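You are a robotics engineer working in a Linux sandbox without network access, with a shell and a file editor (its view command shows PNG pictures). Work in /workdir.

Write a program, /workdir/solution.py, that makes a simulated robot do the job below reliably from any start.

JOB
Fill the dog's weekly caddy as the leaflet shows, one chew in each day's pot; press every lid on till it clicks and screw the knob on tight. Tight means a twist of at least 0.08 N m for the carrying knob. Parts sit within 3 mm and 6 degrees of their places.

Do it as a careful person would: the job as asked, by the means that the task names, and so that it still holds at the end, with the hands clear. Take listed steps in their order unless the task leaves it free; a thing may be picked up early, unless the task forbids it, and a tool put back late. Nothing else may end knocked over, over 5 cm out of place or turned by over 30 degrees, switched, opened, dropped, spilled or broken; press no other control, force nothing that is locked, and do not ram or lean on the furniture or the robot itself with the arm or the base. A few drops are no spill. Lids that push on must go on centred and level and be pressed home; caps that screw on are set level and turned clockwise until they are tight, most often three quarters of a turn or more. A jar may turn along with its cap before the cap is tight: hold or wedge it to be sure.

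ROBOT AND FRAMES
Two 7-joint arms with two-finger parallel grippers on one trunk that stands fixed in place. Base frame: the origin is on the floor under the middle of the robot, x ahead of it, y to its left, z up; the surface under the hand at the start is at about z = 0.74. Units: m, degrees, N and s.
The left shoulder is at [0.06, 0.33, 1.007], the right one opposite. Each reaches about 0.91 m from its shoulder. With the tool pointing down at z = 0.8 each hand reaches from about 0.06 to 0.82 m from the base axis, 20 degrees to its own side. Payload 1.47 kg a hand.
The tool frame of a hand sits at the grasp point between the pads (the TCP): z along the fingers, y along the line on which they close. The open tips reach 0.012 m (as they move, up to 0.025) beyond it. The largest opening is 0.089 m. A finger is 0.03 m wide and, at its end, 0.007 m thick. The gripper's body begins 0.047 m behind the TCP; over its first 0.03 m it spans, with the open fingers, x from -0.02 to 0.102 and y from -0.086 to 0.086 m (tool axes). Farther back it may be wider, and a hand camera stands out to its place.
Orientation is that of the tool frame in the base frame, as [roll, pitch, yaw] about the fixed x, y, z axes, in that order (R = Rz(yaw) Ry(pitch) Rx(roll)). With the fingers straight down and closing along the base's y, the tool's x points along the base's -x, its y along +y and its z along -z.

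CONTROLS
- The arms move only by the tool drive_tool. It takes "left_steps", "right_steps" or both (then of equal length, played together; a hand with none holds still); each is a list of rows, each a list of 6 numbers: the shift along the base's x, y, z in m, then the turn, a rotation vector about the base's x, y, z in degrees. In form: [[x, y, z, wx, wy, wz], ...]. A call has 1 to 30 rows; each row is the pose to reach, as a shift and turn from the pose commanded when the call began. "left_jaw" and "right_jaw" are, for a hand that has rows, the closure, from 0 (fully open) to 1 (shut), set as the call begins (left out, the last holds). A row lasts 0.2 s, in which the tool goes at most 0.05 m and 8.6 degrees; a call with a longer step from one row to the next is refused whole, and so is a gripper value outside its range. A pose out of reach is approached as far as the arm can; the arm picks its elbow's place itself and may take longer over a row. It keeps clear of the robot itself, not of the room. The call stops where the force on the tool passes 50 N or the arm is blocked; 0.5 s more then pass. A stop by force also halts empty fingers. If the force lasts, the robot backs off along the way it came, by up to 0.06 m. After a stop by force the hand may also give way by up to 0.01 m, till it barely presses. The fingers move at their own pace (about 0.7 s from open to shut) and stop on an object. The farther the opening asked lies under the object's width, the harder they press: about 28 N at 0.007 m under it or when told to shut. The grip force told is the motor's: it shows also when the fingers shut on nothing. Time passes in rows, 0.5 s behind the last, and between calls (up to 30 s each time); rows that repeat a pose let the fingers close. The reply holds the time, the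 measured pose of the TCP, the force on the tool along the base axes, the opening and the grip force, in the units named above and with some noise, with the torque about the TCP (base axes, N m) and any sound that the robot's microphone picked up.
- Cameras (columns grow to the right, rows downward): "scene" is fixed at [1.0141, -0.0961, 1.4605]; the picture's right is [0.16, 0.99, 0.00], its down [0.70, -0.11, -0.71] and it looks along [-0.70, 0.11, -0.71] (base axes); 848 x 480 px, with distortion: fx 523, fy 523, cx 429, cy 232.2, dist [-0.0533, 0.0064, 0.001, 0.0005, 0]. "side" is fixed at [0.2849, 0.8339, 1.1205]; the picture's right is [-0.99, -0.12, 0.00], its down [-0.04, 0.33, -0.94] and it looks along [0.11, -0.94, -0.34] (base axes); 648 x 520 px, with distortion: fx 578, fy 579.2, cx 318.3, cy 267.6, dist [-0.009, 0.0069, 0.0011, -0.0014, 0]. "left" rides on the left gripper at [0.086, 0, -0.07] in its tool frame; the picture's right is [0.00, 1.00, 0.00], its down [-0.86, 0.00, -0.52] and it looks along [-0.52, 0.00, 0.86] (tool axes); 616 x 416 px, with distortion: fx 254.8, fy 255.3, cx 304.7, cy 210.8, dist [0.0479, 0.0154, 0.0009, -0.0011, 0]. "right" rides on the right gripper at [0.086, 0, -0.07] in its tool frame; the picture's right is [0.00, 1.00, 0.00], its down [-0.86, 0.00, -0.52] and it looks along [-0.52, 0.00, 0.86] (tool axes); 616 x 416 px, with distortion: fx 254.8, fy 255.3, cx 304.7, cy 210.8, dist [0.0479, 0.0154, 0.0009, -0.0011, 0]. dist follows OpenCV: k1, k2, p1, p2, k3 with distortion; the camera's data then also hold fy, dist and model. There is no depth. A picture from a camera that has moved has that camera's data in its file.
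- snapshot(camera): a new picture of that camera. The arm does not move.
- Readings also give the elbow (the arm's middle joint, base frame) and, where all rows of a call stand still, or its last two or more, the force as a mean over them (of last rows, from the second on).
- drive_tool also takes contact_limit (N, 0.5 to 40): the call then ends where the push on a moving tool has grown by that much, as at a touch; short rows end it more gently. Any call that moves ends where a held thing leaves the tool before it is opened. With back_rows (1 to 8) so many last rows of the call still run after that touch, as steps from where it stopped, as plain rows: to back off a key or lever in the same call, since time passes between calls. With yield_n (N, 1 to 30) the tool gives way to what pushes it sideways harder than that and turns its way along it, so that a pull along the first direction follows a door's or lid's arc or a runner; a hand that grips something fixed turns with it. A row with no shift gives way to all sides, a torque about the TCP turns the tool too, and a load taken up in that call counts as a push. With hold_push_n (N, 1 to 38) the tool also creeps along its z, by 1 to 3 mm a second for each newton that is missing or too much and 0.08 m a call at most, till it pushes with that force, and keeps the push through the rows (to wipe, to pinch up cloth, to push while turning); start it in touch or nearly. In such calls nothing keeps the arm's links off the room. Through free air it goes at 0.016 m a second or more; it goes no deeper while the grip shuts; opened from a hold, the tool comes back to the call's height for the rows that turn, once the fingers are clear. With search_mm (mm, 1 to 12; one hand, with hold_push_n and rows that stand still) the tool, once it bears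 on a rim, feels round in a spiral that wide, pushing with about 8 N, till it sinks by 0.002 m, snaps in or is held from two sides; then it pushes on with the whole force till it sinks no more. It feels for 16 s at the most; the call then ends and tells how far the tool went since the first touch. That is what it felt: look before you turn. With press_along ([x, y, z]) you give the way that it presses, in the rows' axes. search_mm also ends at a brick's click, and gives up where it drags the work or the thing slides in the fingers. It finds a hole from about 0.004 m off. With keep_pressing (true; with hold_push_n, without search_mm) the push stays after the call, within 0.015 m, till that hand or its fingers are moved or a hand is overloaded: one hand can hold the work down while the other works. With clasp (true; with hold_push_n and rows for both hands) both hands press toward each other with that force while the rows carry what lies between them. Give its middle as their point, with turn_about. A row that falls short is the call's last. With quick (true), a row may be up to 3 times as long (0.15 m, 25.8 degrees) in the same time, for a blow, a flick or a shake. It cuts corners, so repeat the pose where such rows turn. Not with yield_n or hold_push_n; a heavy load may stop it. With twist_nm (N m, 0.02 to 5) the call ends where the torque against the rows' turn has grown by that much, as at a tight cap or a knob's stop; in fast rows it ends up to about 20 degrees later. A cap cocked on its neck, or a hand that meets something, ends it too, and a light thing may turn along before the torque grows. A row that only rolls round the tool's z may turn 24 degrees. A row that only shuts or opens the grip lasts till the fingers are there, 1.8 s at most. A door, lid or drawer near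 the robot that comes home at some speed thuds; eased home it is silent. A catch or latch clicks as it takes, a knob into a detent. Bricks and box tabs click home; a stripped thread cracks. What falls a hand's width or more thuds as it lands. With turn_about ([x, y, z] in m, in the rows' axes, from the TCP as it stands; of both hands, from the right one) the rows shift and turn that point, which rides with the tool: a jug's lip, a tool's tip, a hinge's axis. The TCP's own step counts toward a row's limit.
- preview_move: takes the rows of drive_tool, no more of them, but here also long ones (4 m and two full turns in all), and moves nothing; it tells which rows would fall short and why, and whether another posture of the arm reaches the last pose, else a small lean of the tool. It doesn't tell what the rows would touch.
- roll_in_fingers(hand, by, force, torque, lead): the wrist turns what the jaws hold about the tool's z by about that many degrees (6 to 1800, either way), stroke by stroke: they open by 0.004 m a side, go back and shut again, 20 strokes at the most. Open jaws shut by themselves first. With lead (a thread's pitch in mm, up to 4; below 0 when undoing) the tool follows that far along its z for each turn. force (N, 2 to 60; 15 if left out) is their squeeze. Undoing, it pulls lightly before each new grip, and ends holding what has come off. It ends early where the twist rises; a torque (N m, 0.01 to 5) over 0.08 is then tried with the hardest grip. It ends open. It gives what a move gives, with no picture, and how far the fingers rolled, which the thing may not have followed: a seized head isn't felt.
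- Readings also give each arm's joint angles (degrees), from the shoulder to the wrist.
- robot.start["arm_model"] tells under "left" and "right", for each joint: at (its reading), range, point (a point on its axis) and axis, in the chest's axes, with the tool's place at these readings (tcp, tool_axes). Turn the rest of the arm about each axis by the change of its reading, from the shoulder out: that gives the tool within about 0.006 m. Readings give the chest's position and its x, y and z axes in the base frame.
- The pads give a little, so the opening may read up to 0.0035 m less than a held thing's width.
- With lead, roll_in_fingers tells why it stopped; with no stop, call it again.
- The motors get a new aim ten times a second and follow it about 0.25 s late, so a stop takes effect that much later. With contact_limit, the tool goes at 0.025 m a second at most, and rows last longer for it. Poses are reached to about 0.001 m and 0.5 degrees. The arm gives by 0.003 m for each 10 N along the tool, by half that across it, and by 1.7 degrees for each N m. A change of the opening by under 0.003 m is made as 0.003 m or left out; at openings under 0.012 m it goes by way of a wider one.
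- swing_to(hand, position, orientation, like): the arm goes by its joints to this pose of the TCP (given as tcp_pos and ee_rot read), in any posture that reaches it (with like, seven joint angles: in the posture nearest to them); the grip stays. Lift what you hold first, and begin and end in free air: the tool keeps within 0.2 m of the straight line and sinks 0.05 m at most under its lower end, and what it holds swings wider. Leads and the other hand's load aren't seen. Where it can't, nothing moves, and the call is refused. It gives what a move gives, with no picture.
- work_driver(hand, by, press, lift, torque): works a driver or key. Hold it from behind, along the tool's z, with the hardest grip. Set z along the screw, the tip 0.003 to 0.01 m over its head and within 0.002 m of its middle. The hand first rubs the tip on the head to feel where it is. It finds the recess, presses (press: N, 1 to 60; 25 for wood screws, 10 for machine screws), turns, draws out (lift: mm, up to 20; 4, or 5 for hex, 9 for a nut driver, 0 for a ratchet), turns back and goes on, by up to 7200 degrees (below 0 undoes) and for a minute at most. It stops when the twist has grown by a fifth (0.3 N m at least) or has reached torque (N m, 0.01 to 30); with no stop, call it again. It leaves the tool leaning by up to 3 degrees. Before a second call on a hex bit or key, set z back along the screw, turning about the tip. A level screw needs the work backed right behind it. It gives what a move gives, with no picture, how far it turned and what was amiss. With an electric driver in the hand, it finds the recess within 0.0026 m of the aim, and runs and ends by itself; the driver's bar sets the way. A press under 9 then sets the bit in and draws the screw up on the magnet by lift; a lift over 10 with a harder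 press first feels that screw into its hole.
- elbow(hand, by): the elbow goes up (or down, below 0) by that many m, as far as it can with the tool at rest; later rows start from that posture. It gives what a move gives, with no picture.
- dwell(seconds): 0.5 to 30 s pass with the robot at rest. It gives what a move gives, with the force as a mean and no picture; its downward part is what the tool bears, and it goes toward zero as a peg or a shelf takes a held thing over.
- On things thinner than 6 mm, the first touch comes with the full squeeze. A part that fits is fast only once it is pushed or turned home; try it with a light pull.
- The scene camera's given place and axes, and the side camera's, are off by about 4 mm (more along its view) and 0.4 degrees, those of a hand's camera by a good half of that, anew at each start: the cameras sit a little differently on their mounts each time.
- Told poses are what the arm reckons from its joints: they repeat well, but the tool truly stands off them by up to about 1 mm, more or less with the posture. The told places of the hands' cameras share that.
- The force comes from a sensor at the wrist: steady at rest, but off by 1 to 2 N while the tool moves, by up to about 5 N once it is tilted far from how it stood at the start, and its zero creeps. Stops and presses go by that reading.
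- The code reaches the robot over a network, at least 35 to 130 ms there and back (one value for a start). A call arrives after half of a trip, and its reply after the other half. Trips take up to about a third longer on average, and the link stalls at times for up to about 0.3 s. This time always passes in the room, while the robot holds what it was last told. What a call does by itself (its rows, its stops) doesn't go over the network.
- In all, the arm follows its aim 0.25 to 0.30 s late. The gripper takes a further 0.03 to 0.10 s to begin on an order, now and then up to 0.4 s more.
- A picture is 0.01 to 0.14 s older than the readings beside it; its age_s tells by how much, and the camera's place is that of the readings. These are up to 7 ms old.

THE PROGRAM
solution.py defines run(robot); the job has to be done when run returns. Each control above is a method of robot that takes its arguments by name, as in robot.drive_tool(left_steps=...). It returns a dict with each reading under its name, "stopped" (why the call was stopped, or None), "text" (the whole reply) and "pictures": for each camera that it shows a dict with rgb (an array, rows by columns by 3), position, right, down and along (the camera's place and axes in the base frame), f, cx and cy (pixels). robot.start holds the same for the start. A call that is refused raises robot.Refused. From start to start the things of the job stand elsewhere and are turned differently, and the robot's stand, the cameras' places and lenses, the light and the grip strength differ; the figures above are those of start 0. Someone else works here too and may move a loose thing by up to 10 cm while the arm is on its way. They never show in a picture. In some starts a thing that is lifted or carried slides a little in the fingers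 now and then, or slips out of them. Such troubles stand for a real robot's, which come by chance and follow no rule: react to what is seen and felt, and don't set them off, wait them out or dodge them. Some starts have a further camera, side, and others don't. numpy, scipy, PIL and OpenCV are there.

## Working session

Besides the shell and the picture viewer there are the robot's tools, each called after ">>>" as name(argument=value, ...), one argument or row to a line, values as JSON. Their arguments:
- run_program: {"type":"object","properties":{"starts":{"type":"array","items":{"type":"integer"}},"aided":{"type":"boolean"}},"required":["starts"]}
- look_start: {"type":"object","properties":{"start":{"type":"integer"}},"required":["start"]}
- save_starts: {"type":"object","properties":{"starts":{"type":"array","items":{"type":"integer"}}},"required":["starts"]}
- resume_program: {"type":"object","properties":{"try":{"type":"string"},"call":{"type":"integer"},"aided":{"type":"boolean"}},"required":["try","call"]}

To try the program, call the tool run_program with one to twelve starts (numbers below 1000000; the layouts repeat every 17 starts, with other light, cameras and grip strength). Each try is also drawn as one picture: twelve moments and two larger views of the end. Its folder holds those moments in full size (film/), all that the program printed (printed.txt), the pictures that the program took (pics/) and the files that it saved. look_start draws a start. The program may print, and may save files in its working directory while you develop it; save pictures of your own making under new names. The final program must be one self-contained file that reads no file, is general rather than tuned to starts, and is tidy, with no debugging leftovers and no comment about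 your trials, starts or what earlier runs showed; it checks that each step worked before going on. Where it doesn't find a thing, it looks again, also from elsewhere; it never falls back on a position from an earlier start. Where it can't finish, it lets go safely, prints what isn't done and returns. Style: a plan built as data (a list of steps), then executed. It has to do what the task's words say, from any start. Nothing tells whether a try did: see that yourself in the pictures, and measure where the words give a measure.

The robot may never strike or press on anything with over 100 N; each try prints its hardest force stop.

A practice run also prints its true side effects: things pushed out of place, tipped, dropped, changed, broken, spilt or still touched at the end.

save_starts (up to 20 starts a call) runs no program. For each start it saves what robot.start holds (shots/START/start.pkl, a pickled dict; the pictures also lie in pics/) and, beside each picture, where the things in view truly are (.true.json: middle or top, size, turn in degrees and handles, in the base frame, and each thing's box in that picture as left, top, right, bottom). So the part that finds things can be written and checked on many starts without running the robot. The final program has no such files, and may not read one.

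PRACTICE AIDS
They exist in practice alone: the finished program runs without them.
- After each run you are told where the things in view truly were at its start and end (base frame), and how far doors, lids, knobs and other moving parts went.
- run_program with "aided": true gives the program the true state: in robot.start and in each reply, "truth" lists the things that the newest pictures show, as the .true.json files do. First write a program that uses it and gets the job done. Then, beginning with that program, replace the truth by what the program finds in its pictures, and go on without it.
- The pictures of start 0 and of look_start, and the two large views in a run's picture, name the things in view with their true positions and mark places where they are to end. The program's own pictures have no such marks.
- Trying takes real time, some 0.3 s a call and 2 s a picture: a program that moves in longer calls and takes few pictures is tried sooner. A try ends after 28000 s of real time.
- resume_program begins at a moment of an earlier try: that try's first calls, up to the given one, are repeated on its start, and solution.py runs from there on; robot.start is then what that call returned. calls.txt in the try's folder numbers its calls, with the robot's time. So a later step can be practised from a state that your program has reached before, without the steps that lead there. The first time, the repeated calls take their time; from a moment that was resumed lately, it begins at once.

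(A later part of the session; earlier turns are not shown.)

View /workdir/v/a.png

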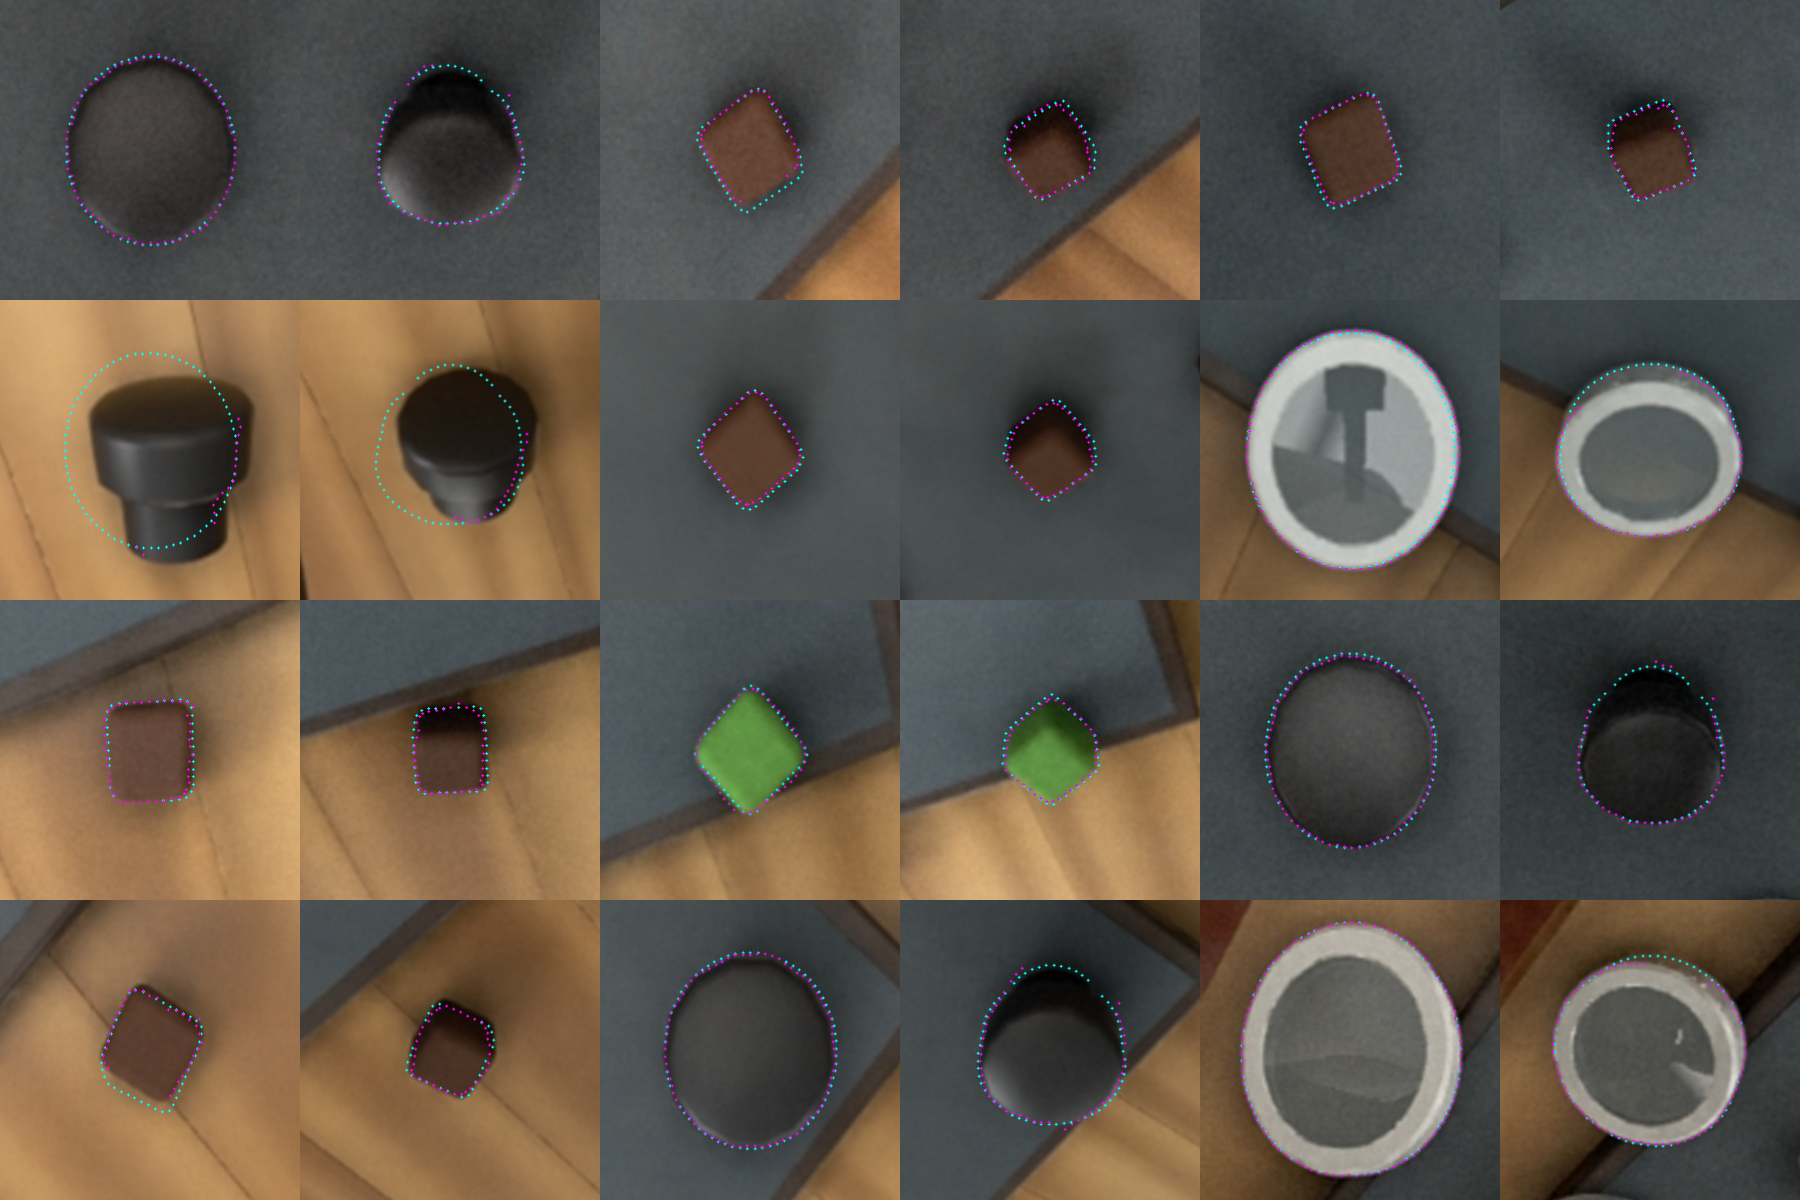

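```bash
cd /workdir && ls && ls src runs && cat src/a_base.py
```

```text
cam.py
ld.py
leaf.py
lib.py
lib0.py
ls.py
pics
runs
seats.pkl
shots
solution.py
src
start0
t1.py
t2.py
t3.py
tr.py
v
runs:
002_start0
003_start0
004_start0
006_start1
006_start4
007_start1
007_start2
008_start10
008_start13
008_start15
008_start16
008_start4
008_start6

src:
a_base.py
b_fit.py
b_parts.py
c_hand.py
x_collect.py
"""Fills the weekly chew caddy: seven chews, seven lids, then the carrying knob."""
from dataclasses import dataclass, field, replace

import cv2
import numpy as np
from scipy import ndimage
from scipy.optimize import least_squares
from scipy.spatial.transform import Rotation

UP = np.array([0.0, 0.0, 1.0])
TOOL_DOWN = np.diag([-1.0, 1.0, -1.0])

# The kit, in metres. Heights count from the table top.
TABLE_Z = 0.74
BOARD_H, BOARD_HALF, BOARD_SHIFT = 0.0117, (0.16, 0.32), -0.04
BASE_R, BASE_H = 0.092, 0.028
RING_R, POT_R, POT_INNER_R, RIM_H, POT_FLOOR_H = 0.064, 0.0185, 0.0153, 0.0532, 0.0295
POST_R, STUD_H = 0.009, 0.075
DAYS = ("Mon", "Tue", "Wed", "Thu", "Fri", "Sat", "Sun")
POT_HUES = {"Mon": (0, 0.6), "Tue": (25, 0.72), "Wed": (52, 0.6),
            "Fri": (172, 0.45), "Sat": (220, 0.5), "Sun": (272, 0.35)}  # hue, least saturation


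# ---------------------------------------------------------------- geometry

def turn(axis, degrees):
    return Rotation.from_rotvec(np.asarray(axis, float) * degrees, degrees=True).as_matrix()


def unit(v):
    return v / np.maximum(np.linalg.norm(v, axis=-1, keepdims=True), 1e-12)


def heading(v):
    return np.degrees(np.arctan2(v[1], v[0]))


def level(degrees):
    return np.array([np.cos(np.radians(degrees)), np.sin(np.radians(degrees)), 0.0])


def wrap(degrees, period=360.0):
    return (degrees + period / 2) % period - period / 2


def angle_between(a, b):
    return np.degrees(np.arccos(np.clip(unit(a) @ unit(b), -1, 1)))


def swing(a, b):
    """The smallest rotation that takes direction a to direction b."""
    axis = np.cross(a, b)
    if np.linalg.norm(axis) < 1e-9:
        axis = np.cross(a, np.roll(a, 1) + [0.1, 0.2, 0.3])
    return turn(unit(axis), angle_between(a, b))


def circle(radius, z=0.0, n=48):
    a = np.arange(n) * 2 * np.pi / n
    return np.c_[radius * np.cos(a), radius * np.sin(a), np.full(n, z)]


def flat_distance(a, b):
    return np.linalg.norm((np.asarray(a) - b)[..., :2], axis=-1)


@dataclass
class Pose:
    pos: np.ndarray
    rot: np.ndarray = field(default_factory=lambda: np.eye(3))

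    def __matmul__(self, other):
        return Pose(self.pos + self.rot @ other.pos, self.rot @ other.rot)

    def inverse(self):
        return Pose(-self.rot.T @ self.pos, self.rot.T)

    def apply(self, points):
        return np.asarray(points, float) @ self.rot.T + self.pos

    def local(self, points):
        return (np.asarray(points, float) - self.pos) @ self.rot

    def shifted(self, by):
        return Pose(self.pos + by, self.rot)

    def at_height(self, z):
        return Pose(np.r_[self.pos[:2], z], self.rot)

    def nudged(self, step):
        """Shifted by step[:3] (mm) and turned by step[3:] (degrees) in the outer frame."""
        return Pose(self.pos + step[:3] / 1000, turn(step[3:], 1) @ self.rot)

    @property
    def axis(self):
        return self.rot[:, 2]


class View:
    """A picture with the pose and the lens of the camera that took it."""

    def __init__(self, picture, mount=None):
        self.rgb = np.asarray(picture["rgb"], np.float32)
        axes = np.array([picture["right"], picture["down"], picture["along"]], float).T
        self.told = Pose(np.array(picture["position"], float), Rotation.from_matrix(axes).as_matrix())
        self.pose = self.told if mount is None else self.told @ mount
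        self.focal = np.array([picture["f"], picture.get("fy", picture["f"])], float)
        self.middle = np.array([picture["cx"], picture["cy"]], float)
        self.dist = np.array(picture.get("dist", np.zeros(5)), float)
        self.hidden = np.zeros(self.rgb.shape[:2], np.uint8)
        self.brightness = np.log(self.rgb.max(2) + 20)

    def project(self, points, pose=None):
        q = (pose or self.pose).local(points)
        xy = np.clip(q[..., :2] / np.maximum(q[..., 2:], 1e-4), -1.6, 1.6)
        x, y = xy[..., 0], xy[..., 1]
        k1, k2, p1, p2, k3 = self.dist
        r2 = x * x + y * y
        gain = 1 + r2 * (k1 + r2 * (k2 + r2 * k3))
        bent = np.stack([x * gain + 2 * p1 * x * y + p2 * (r2 + 2 * x * x),
                         y * gain + p1 * (r2 + 2 * y * y) + 2 * p2 * x * y], -1)
        return np.where(q[..., 2:] > 1e-3, bent * self.focal + self.middle, -1e4)

    def on_plane(self, pixels, z):
        pixels = np.asarray(pixels, float)
        lens = np.array([[self.focal[0], 0, self.middle[0]], [0, self.focal[1], self.middle[1]], [0, 0, 1]])
        xy = cv2.undistortPointsIter(pixels.reshape(-1, 1, 2), lens, self.dist, None, None,
                                     (cv2.TERM_CRITERIA_COUNT, 20, 0)).reshape(-1, 2)
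        rays = np.c_[xy, np.ones(len(xy))] @ self.pose.rot.T
        points = self.pose.pos + rays * ((z - self.pose.pos[2]) / np.minimum(rays[:, 2:], -1e-3))
        return points.reshape(pixels.shape[:-1] + (3,))

    def sample(self, pixels, image=None):
        pixels = np.asarray(pixels, np.float32)
        image = self.rgb if image is None else image
        return cv2.remap(image, pixels[..., 0], pixels[..., 1], cv2.INTER_LINEAR)

    def shows(self, pixels):
        height, width = self.hidden.shape
        u, v = np.round(pixels[..., 0]).astype(int), np.round(pixels[..., 1]).astype(int)
        inside = (u >= 1) & (u < width - 1) & (v >= 1) & (v < height - 1)
        return inside & (self.hidden[np.clip(v, 0, height - 1), np.clip(u, 0, width - 1)] == 0)


# ---------------------------------------------------------------- the caddy

def pot_offset(day):
    """A pot's rim centre in the caddy's frame, which lies on the table under the post."""
    return RING_R * level(180 - DAYS.index(day) * 360 / len(DAYS)) + RIM_H * UP


def spot_caddy(views):
    """The caddy's rough pose, from where its ring of coloured pots shows; None if it doesn't."""
    cell = 0.004
    xs, ys = np.arange(0.1, 1.0, cell), np.arange(-0.6, 0.6, cell)
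    grid = np.stack(np.meshgrid(xs, ys, [TABLE_Z + RIM_H - 0.004], indexing="ij"), -1)[:, :, 0]
    shares = {day: np.zeros(grid.shape[:2]) for day in POT_HUES}
    for view in views:
        hsv = cv2.cvtColor(view.sample(view.project(grid)) / 255, cv2.COLOR_RGB2HSV)
        for day, (hue, saturation) in POT_HUES.items():
            match = (abs(wrap(hsv[..., 0] - hue)) < 16) & (hsv[..., 1] > saturation) & (hsv[..., 2] > 0.1)
            near = ndimage.gaussian_filter(match.astype(float), 0.011 / cell)
            around = ndimage.gaussian_filter(match.astype(float), 0.03 / cell)
            shares[day] += np.maximum(near - around, 0)
    best_score, best = 0.2, None
    for yaw in range(-180, 180, 6):
        rot = turn(UP, yaw)
        score = np.mean([np.sqrt(np.roll(share, -np.round(rot @ pot_offset(day) / cell).astype(int)[:2], (0, 1)))
                         for day, share in shares.items()], 0) ** 2
        i, j = np.unravel_index(score.argmax(), score.shape)
        if score[i, j] > best_score:
            best_score, best = score[i, j], Pose(np.array([xs[i], ys[j], TABLE_Z]), rot)
    return best
```

```bash
cd /workdir && cat src/b_fit.py && cat src/b_parts.py
```

```text
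# ---------------------------------------------------------------- fitting outlines to pictures

@dataclass
class Edges:
    """Points of a model and where their edges were found in a view."""
    view: View
    points: np.ndarray
    normals: np.ndarray
    found: np.ndarray
    clear: np.ndarray

    def misses(self, pose, camera=None):
        return ((self.view.project(pose.apply(self.points), camera) - self.found) * self.normals).sum(1)

    def errors(self, pose, camera=None):
        return self.misses(pose, camera)[self.clear]


def find_edges(view, pose, points, normals, reach, image, least):
    """Looks along each normal for the steepest fall of `image` (any change, if it has colours)."""
    pixels = view.project(pose.apply(points))
    shown = view.shows(pixels) & view.shows(pixels + 2 * normals) & view.shows(pixels - 2 * normals)
    points, normals, pixels = points[shown], normals[shown], pixels[shown]
    if not len(points):
        return Edges(view, points, normals, pixels, np.zeros(0, bool))
    steps = np.arange(-reach - 2, reach + 2.01, 0.5)
    tangents = normals[:, ::-1] * [1, -1]
    lines = pixels[:, None] + steps[:, None] * normals[:, None]
    profile = np.mean([view.sample(lines + k * tangents[:, None], image) for k in (-1, 0, 1)], 0)
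    slope = 2 * ndimage.gaussian_filter1d(profile, 1.2, axis=1, order=1, mode="nearest")
    slope = np.linalg.norm(slope, axis=2) if slope.ndim == 3 else -slope
    peaks = (slope > np.roll(slope, 1, 1)) & (slope >= np.roll(slope, -1, 1)) & (abs(steps) <= reach)
    best = (np.where(peaks, slope, 0) * np.exp(-0.5 * (steps / reach) ** 2)).argmax(1).clip(1, len(steps) - 2)
    before, at, after = (slope[np.arange(len(best)), best + k] for k in (-1, 0, 1))
    offset = steps[best] + 0.25 * np.clip((before - after) / np.minimum(before - 2 * at + after, -1e-9), -2, 2)
    clear = peaks[np.arange(len(best)), best] & (at > least)
    return Edges(view, points, normals, pixels + offset[:, None] * normals, clear)


def rim_edges(view, caddy, day, reach):
    """The inner edge of an open pot's bright rim."""
    points = circle(POT_INNER_R, n=32) + pot_offset(day)
    pixels = view.project(caddy.apply(points))
    along = np.roll(pixels, -1, 0) - np.roll(pixels, 1, 0)
    normals = unit(along[:, ::-1] * [1, -1])
    normals *= np.sign(((pixels.mean(0) - pixels) * normals).sum(1))[:, None]
    return find_edges(view, caddy, points, normals, reach, view.brightness, 0.04)


def solve(errors, spreads, scale=0.4):
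    """The small step that makes the errors (pixels) least; spreads says how far each value may go."""
    spreads = np.asarray(spreads, float)
    free = spreads > 0

    def step(values):
        full = np.zeros(len(spreads))
        full[free] = values
        return full

    def costs(values):
        e = errors(step(values)) / scale
        return np.r_[np.sign(e) * np.sqrt(np.log1p(e * e)), values / spreads[free]]

    return step(least_squares(costs, np.zeros(free.sum()), method="lm", x_scale=1.0, max_nfev=150,
                              xtol=1e-3, ftol=1e-4).x)


def agreement(edges, pose, within=1.0):
    """How many of the looked-for edge points lie on the model, and their share."""
    good = sum((abs(e.errors(pose)) < within).sum() for e in edges)
    return good, good / max(1, sum(len(e.clear) for e in edges))


def calibrate(views, caddy):
    """The camera's true seat on the hand and the caddy's pose, from several views of the open pots."""
    placed = []
    for view in views:
        pose = caddy
        for reach in (8, 6, 3):
            edges = [rim_edges(view, pose, day, reach) for day in DAYS]
            pose = pose.nudged(solve(lambda s: np.concatenate([e.errors(pose.nudged(s)) for e in edges]),
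                                     [10, 10, 5, 1, 1, 5], reach / 4))
        placed.append(pose)
    edges = [rim_edges(view, pose, day, 2) for view, pose in zip(views, placed) for day in DAYS]
    edges = [Edges(v, *(np.concatenate([getattr(e, name) for e in edges if e.view is v])
                        for name in ("points", "normals", "found", "clear"))) for v in views]
    seat, start = Pose(np.zeros(3)), Pose(np.r_[placed[0].pos[:2], TABLE_Z], turn(UP, heading(placed[0].rot[:, 0])))
    for scale in (3, 0.4):
        step = solve(lambda s: np.concatenate([e.errors(start.nudged(s[:6]), e.view.told @ seat.nudged(s[6:]))
                                               for e in edges]),
                     [20, 20, 0, 0, 0, 10, 5, 5, 5, 0.5, 0.5, 0.5], scale)
        start, seat = start.nudged(step[:6]), seat.nudged(step[6:])
    for view in views:
        view.pose = view.told @ seat
    return seat, start, agreement(edges, start), edges


# ---------------------------------------------------------------- the loose parts

@dataclass(eq=False)
class Kind:
    """A sort of part: its convex pieces about its middle, and its colour beside the board's."""
    name: str
    pieces: list
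    width: float
    height: float
    light: tuple
    hue: tuple
    chroma: tuple

    @property
    def is_chew(self):
        return self.name.endswith("chew")

    @property
    def points(self):
        return np.concatenate(self.pieces)


def rounded_cube(side, radius):
    ball = unit(np.array([[x, y, z] for x in (0, 1) for y in (0, 1) for z in (0, 1)][1:], float)) * radius
    return np.concatenate([(ball + side / 2 - radius) * [x, y, z] for x in (-1, 1) for y in (-1, 1) for z in (-1, 1)])


def turned_shape(*rings):
    return np.concatenate([circle(radius, z) for radius, z in rings])


CUBE = [rounded_cube(0.017, 0.002)]
JOINT = Kind("joint chew", CUBE, 0.017, 0.017, (-9, -0.02), (-43, -22), (0.36, 0.9))
PROBIOTIC = Kind("probiotic chew", CUBE, 0.017, 0.017, (-9, 9), (-135, -85), (0.45, 9))
SALMON = Kind("salmon chew", CUBE, 0.017, 0.017, (-0.7, 9), (-24, 5), (0.36, 0.8))
LID = Kind("lid", [turned_shape((0.022, -0.0055), (0.022, 0.005), (0.021, 0.006))],
           0.044, 0.012, (0.3, 9), (-999, 999), (-9, 0.3))
KNOB = Kind("knob", [turned_shape((0.0167, 0.0015), (0.0167, 0.0135), (0.0155, 0.015)),
                     turned_shape((0.012, -0.0145), (0.012, 0.0015))],
            0.0334, 0.030, (-9, 0.2), (-70, 10), (0.05, 0.22))
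KINDS = (JOINT, PROBIOTIC, SALMON, LID, KNOB)


@dataclass(eq=False)
class Part:
    kind: Kind
    pose: Pose
    score: float = 1.0


def board_of(caddy):
    """The frame of the board that the caddy is cleated to, at its top face."""
    return caddy @ Pose(np.array([BOARD_SHIFT, 0, BOARD_H]))


def on_board(caddy, points, margin=0.0):
    return (abs(board_of(caddy).local(points)[..., :2]) < np.array(BOARD_HALF) - margin).all(-1)


def ground(caddy, points):
    return caddy.pos[2] + BOARD_H * on_board(caddy, points)


def hide(view, points):
    hull = cv2.convexHull(np.clip(view.project(points), -2000, 2000).astype(np.int32))
    cv2.fillConvexPoly(view.hidden, hull, 1)


def box(xs, ys, zs):
    return np.array([[x, y, z] for x in xs for y in ys for z in zs], float)


def hide_fingers(view, tool, opening):
    half, tip = opening / 2, tip_reach(opening)
    for side in (-1, 1):
        hide(view, tool.apply(box((-0.016, 0.017), (side * (half + 0.001), side * (half + 0.010)), (tip + 0.001, 0))))
        hide(view, tool.apply(box((-0.016, 0.017), (side * half, side * (half + 0.016)), (tip - 0.018, tip - 0.06))))
        hide(view, tool.apply(box((-0.016, 0.019), (side * half, side * (half + 0.03)), (tip - 0.04, tip - 0.07))))
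    view.hidden[-25:] = 1


def measure_tones(view, caddy, usual):
    """Gives the view each pixel's lightness, hue and chroma beside the board's; returns the board's colour."""
    spots = board_of(caddy).apply(box(np.linspace(-0.15, 0.15, 31), np.linspace(-0.31, 0.31, 63), [0]))
    pixels = view.project(spots[flat_distance(spots, caddy.pos) > 0.11])
    pixels = pixels[view.shows(pixels)]
    board = usual
    if len(pixels):
        colours = view.sample(pixels[None])[0]
        greyish = (abs(np.log((colours[:, 0] + 4) / (colours[:, 2] + 4))) < 0.35) & (colours[:, 1] > 30)
        if greyish.sum() > 40:
            board = np.median(colours[greyish], 0)
    ratio = np.log((cv2.GaussianBlur(view.rgb, (0, 0), 0.7) + 4) / (board + 4)).astype(np.float32)
    red, blue = ratio[..., 0] - ratio[..., 1], ratio[..., 2] - ratio[..., 1]
    view.tones = ratio[..., 1], red, blue
    view.maps = {}
    return board


def likeness(view, kind):
    """How much each pixel looks like this kind of part, 0 to 1."""
    def between(values, limits, soft):
        return np.clip(0.5 + np.minimum(values - limits[0], limits[1] - values) / soft, 0, 1)

    if kind not in view.maps:
        light, red, blue = view.tones
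        if kind is KNOB:
            red, blue = cv2.GaussianBlur(red, (0, 0), 1.2), cv2.GaussianBlur(blue, (0, 0), 1.2)
        chroma = np.hypot(red, blue)
        match = (between(light, kind.light, 0.3) * between(np.degrees(np.arctan2(blue, red)), kind.hue, 10)
                 * between(chroma, kind.chroma, 0.05 if kind is KNOB else 0.2))
        if kind is KNOB:
            match = np.maximum(match, between(light, (-9, -0.55), 0.3) * between(chroma, (-9, 0.36), 0.1))
        view.maps[kind] = match.astype(np.float32)
    return view.maps[kind]


def ring_mean(image, seen, inner, outer, cell):
    """The image's mean over a ring round each cell, and the share of that ring that is seen."""
    n = int(outer / cell) + 1
    radius = np.hypot(*np.mgrid[-n:n + 1, -n:n + 1]) * cell
    ring = ((radius >= inner) & (radius <= outer)).astype(np.float32)
    total, share = (cv2.filter2D(a, -1, ring / ring.sum(), borderType=cv2.BORDER_CONSTANT)
                    for a in (image * seen, seen))
    return total / np.maximum(share, 0.05), share


def spot_parts(view, caddy, margin=0.0):
    """The parts that the view shows round the caddy, at their rough places."""
    cell, board = 0.002, board_of(caddy)
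    xs, ys = np.arange(-0.3, 0.28, cell), np.arange(-0.66, 0.66, cell)
    plane = board.apply(np.stack(np.meshgrid(xs, ys, [0], indexing="ij"), -1)[:, :, 0])
    allowed = ((xs > -BOARD_HALF[0] - 0.04 - margin) & (xs < BOARD_HALF[0] + 0.012 + margin))[:, None]
    allowed = allowed & (flat_distance(plane, caddy.pos) > BASE_R + 0.008)
    allowed &= flat_distance(plane, view.pose.pos) < 1.25 * (view.pose.pos[2] - board.pos[2])
    behind = np.zeros_like(view.hidden)
    for piece in [turned_shape((BASE_R + 0.009, BOARD_H), (BASE_R, BASE_H))] + [
            pot_offset(day) + turned_shape((0.022, -0.026), (0.023, 0.005)) for day in DAYS]:
        cv2.fillConvexPoly(behind, cv2.convexHull(np.clip(view.project(caddy.apply(piece)), -2000, 2000)
                                                  .astype(np.int32)), 1)
    parts = []
    for kind in KINDS:
        points = plane + UP * kind.height * (0.5 if kind.is_chew else 0.65)
        pixels = view.project(points)
        seen = (view.shows(pixels) & (view.sample(pixels, behind) == 0)).astype(np.float32)
        match = view.sample(pixels, likeness(view, kind))
        radius = kind.width / 2
        body, share = ring_mean(match, seen, 0.7 * radius if kind is LID else 0, 0.9 * radius, cell)
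        around, _ = ring_mean(match, seen, radius + 0.007, radius + 0.014, cell)
        score = cv2.GaussianBlur((body - around) * np.clip((share - 0.5) / 0.4, 0, 1), (0, 0), 1.0)
        peaks = (score == ndimage.maximum_filter(score, int(1.5 * kind.width / cell) | 1)) & (score > 0.3) & allowed
        for i, j in zip(*np.nonzero(peaks)):
            pos = points[i, j]
            if not on_board(caddy, pos, -0.3 * radius):
                pos = view.on_plane(pixels[i, j], pos[2] - BOARD_H * (0.4 if kind is LID else 1))
            parts.append(Part(kind, Pose(pos - UP * kind.height * (0 if kind.is_chew else 0.15)), score[i, j]))
    return [p for p in parts if not any(
        q.kind is LID and p.kind is KNOB and flat_distance(p.pose.pos, q.pose.pos) < 0.022 for q in parts)]


def outline(view, kind, pose, spacing=3.0):
    """Points of a part that lie on its silhouette in the view, with their outward normals."""
    hulls = []
    for piece in kind.pieces:
        pixels = view.project(pose.apply(piece)).astype(np.float32)
        order = cv2.convexHull(pixels, returnPoints=False)[:, 0]
        hulls.append((piece[order], pixels[order]))
    points, normals = [], []
    for corners, pixels in hulls:
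        sides = np.roll(pixels, -1, 0) - pixels
        lengths = np.maximum(np.linalg.norm(sides, axis=1), 1e-6)
        marks = np.linspace(0, lengths.sum(), int(np.clip(lengths.sum() / spacing, 8, 120)), endpoint=False)
        index = np.searchsorted(np.cumsum(lengths), marks, "right").clip(0, len(lengths) - 1)
        part = ((marks - np.cumsum(lengths)[index]) / lengths[index] + 1)[:, None]
        at = pixels[index] + part * sides[index]
        out = unit(sides[index, ::-1] * [1, -1])
        out *= np.sign(((at - pixels.mean(0)) * out).sum(1))[:, None]
        free = [all(other is pixels or cv2.pointPolygonTest(other, p.tolist(), True) < -1 for _, other in hulls)
                for p in at]
        points.append((corners[index] + part * (np.roll(corners, -1, 0) - corners)[index])[free])
        normals.append(out[free])
    return np.concatenate(points), np.concatenate(normals)


def outline_edges(view, kind, pose, reach, fine=False):
    points, normals = outline(view, kind, pose)
    image, least = (view.rgb, 3.0) if fine else (likeness(view, kind), 0.08)
    return find_edges(view, pose, points, normals, reach, image, least)


def fit_part(views, kind, pose, spreads, reaches=(9, 6, 4, 2.5)):
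    """The pose that puts the part's outline on its edges in the views, and the share of it that fits."""
    for reach in reaches:
        edges = [outline_edges(view, kind, pose, reach) for view in views]
        if sum(e.clear.sum() for e in edges) < 10:
            return pose, 0.0
        pose = pose.nudged(solve(lambda s: np.concatenate([e.errors(pose.nudged(s)) for e in edges]),
                                 spreads, max(0.6, reach / 4)))
    edges = [outline_edges(view, kind, pose, 3) for view in views]
    return pose, min(agreement([e], pose, 1.3)[1] for e in edges)


def resting(kind, pos, rot, floor):
    return Pose(np.r_[pos[:2], floor - (kind.points @ rot.T)[:, 2].min()], rot)


def locate(views, part, caddy):
    """The part's exact pose from close views: flat on the board or the table, else leaning or lying."""
    kind, pos = part.kind, part.pose.pos
    floors = [caddy.pos[2] + h for h, possible in ((BOARD_H, on_board(caddy, pos, -0.012)),
                                                   (0, not on_board(caddy, pos, 0.005))) if possible]
    spin = 30 if kind.is_chew else 0
    turns = [turn(UP, yaw) for yaw in ((0, 30, 60) if kind.is_chew else (0,))]
    flat = max((fit_part(views, kind, resting(kind, pos, rot, floor), [10, 10, 0, 0, 0, spin])
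                for floor in floors for rot in turns), key=lambda fit: fit[1])
    if flat[1] > 0.85:
        return flat
    tilt = 73 if kind is KNOB else 27
    guesses = [Pose(pos, turn(level(way), tilt) @ flat[0].rot) for way in range(0, 360, 45 if kind is KNOB else 90)]
    loose = max((fit_part(views, kind, guess, [10, 10, 10, 20, 20, spin], (9, 6, 4, 4, 2.5))
                 for guess in guesses + [flat[0]]), key=lambda fit: fit[1])
    return loose if loose[1] > flat[1] + 0.15 else flat
```

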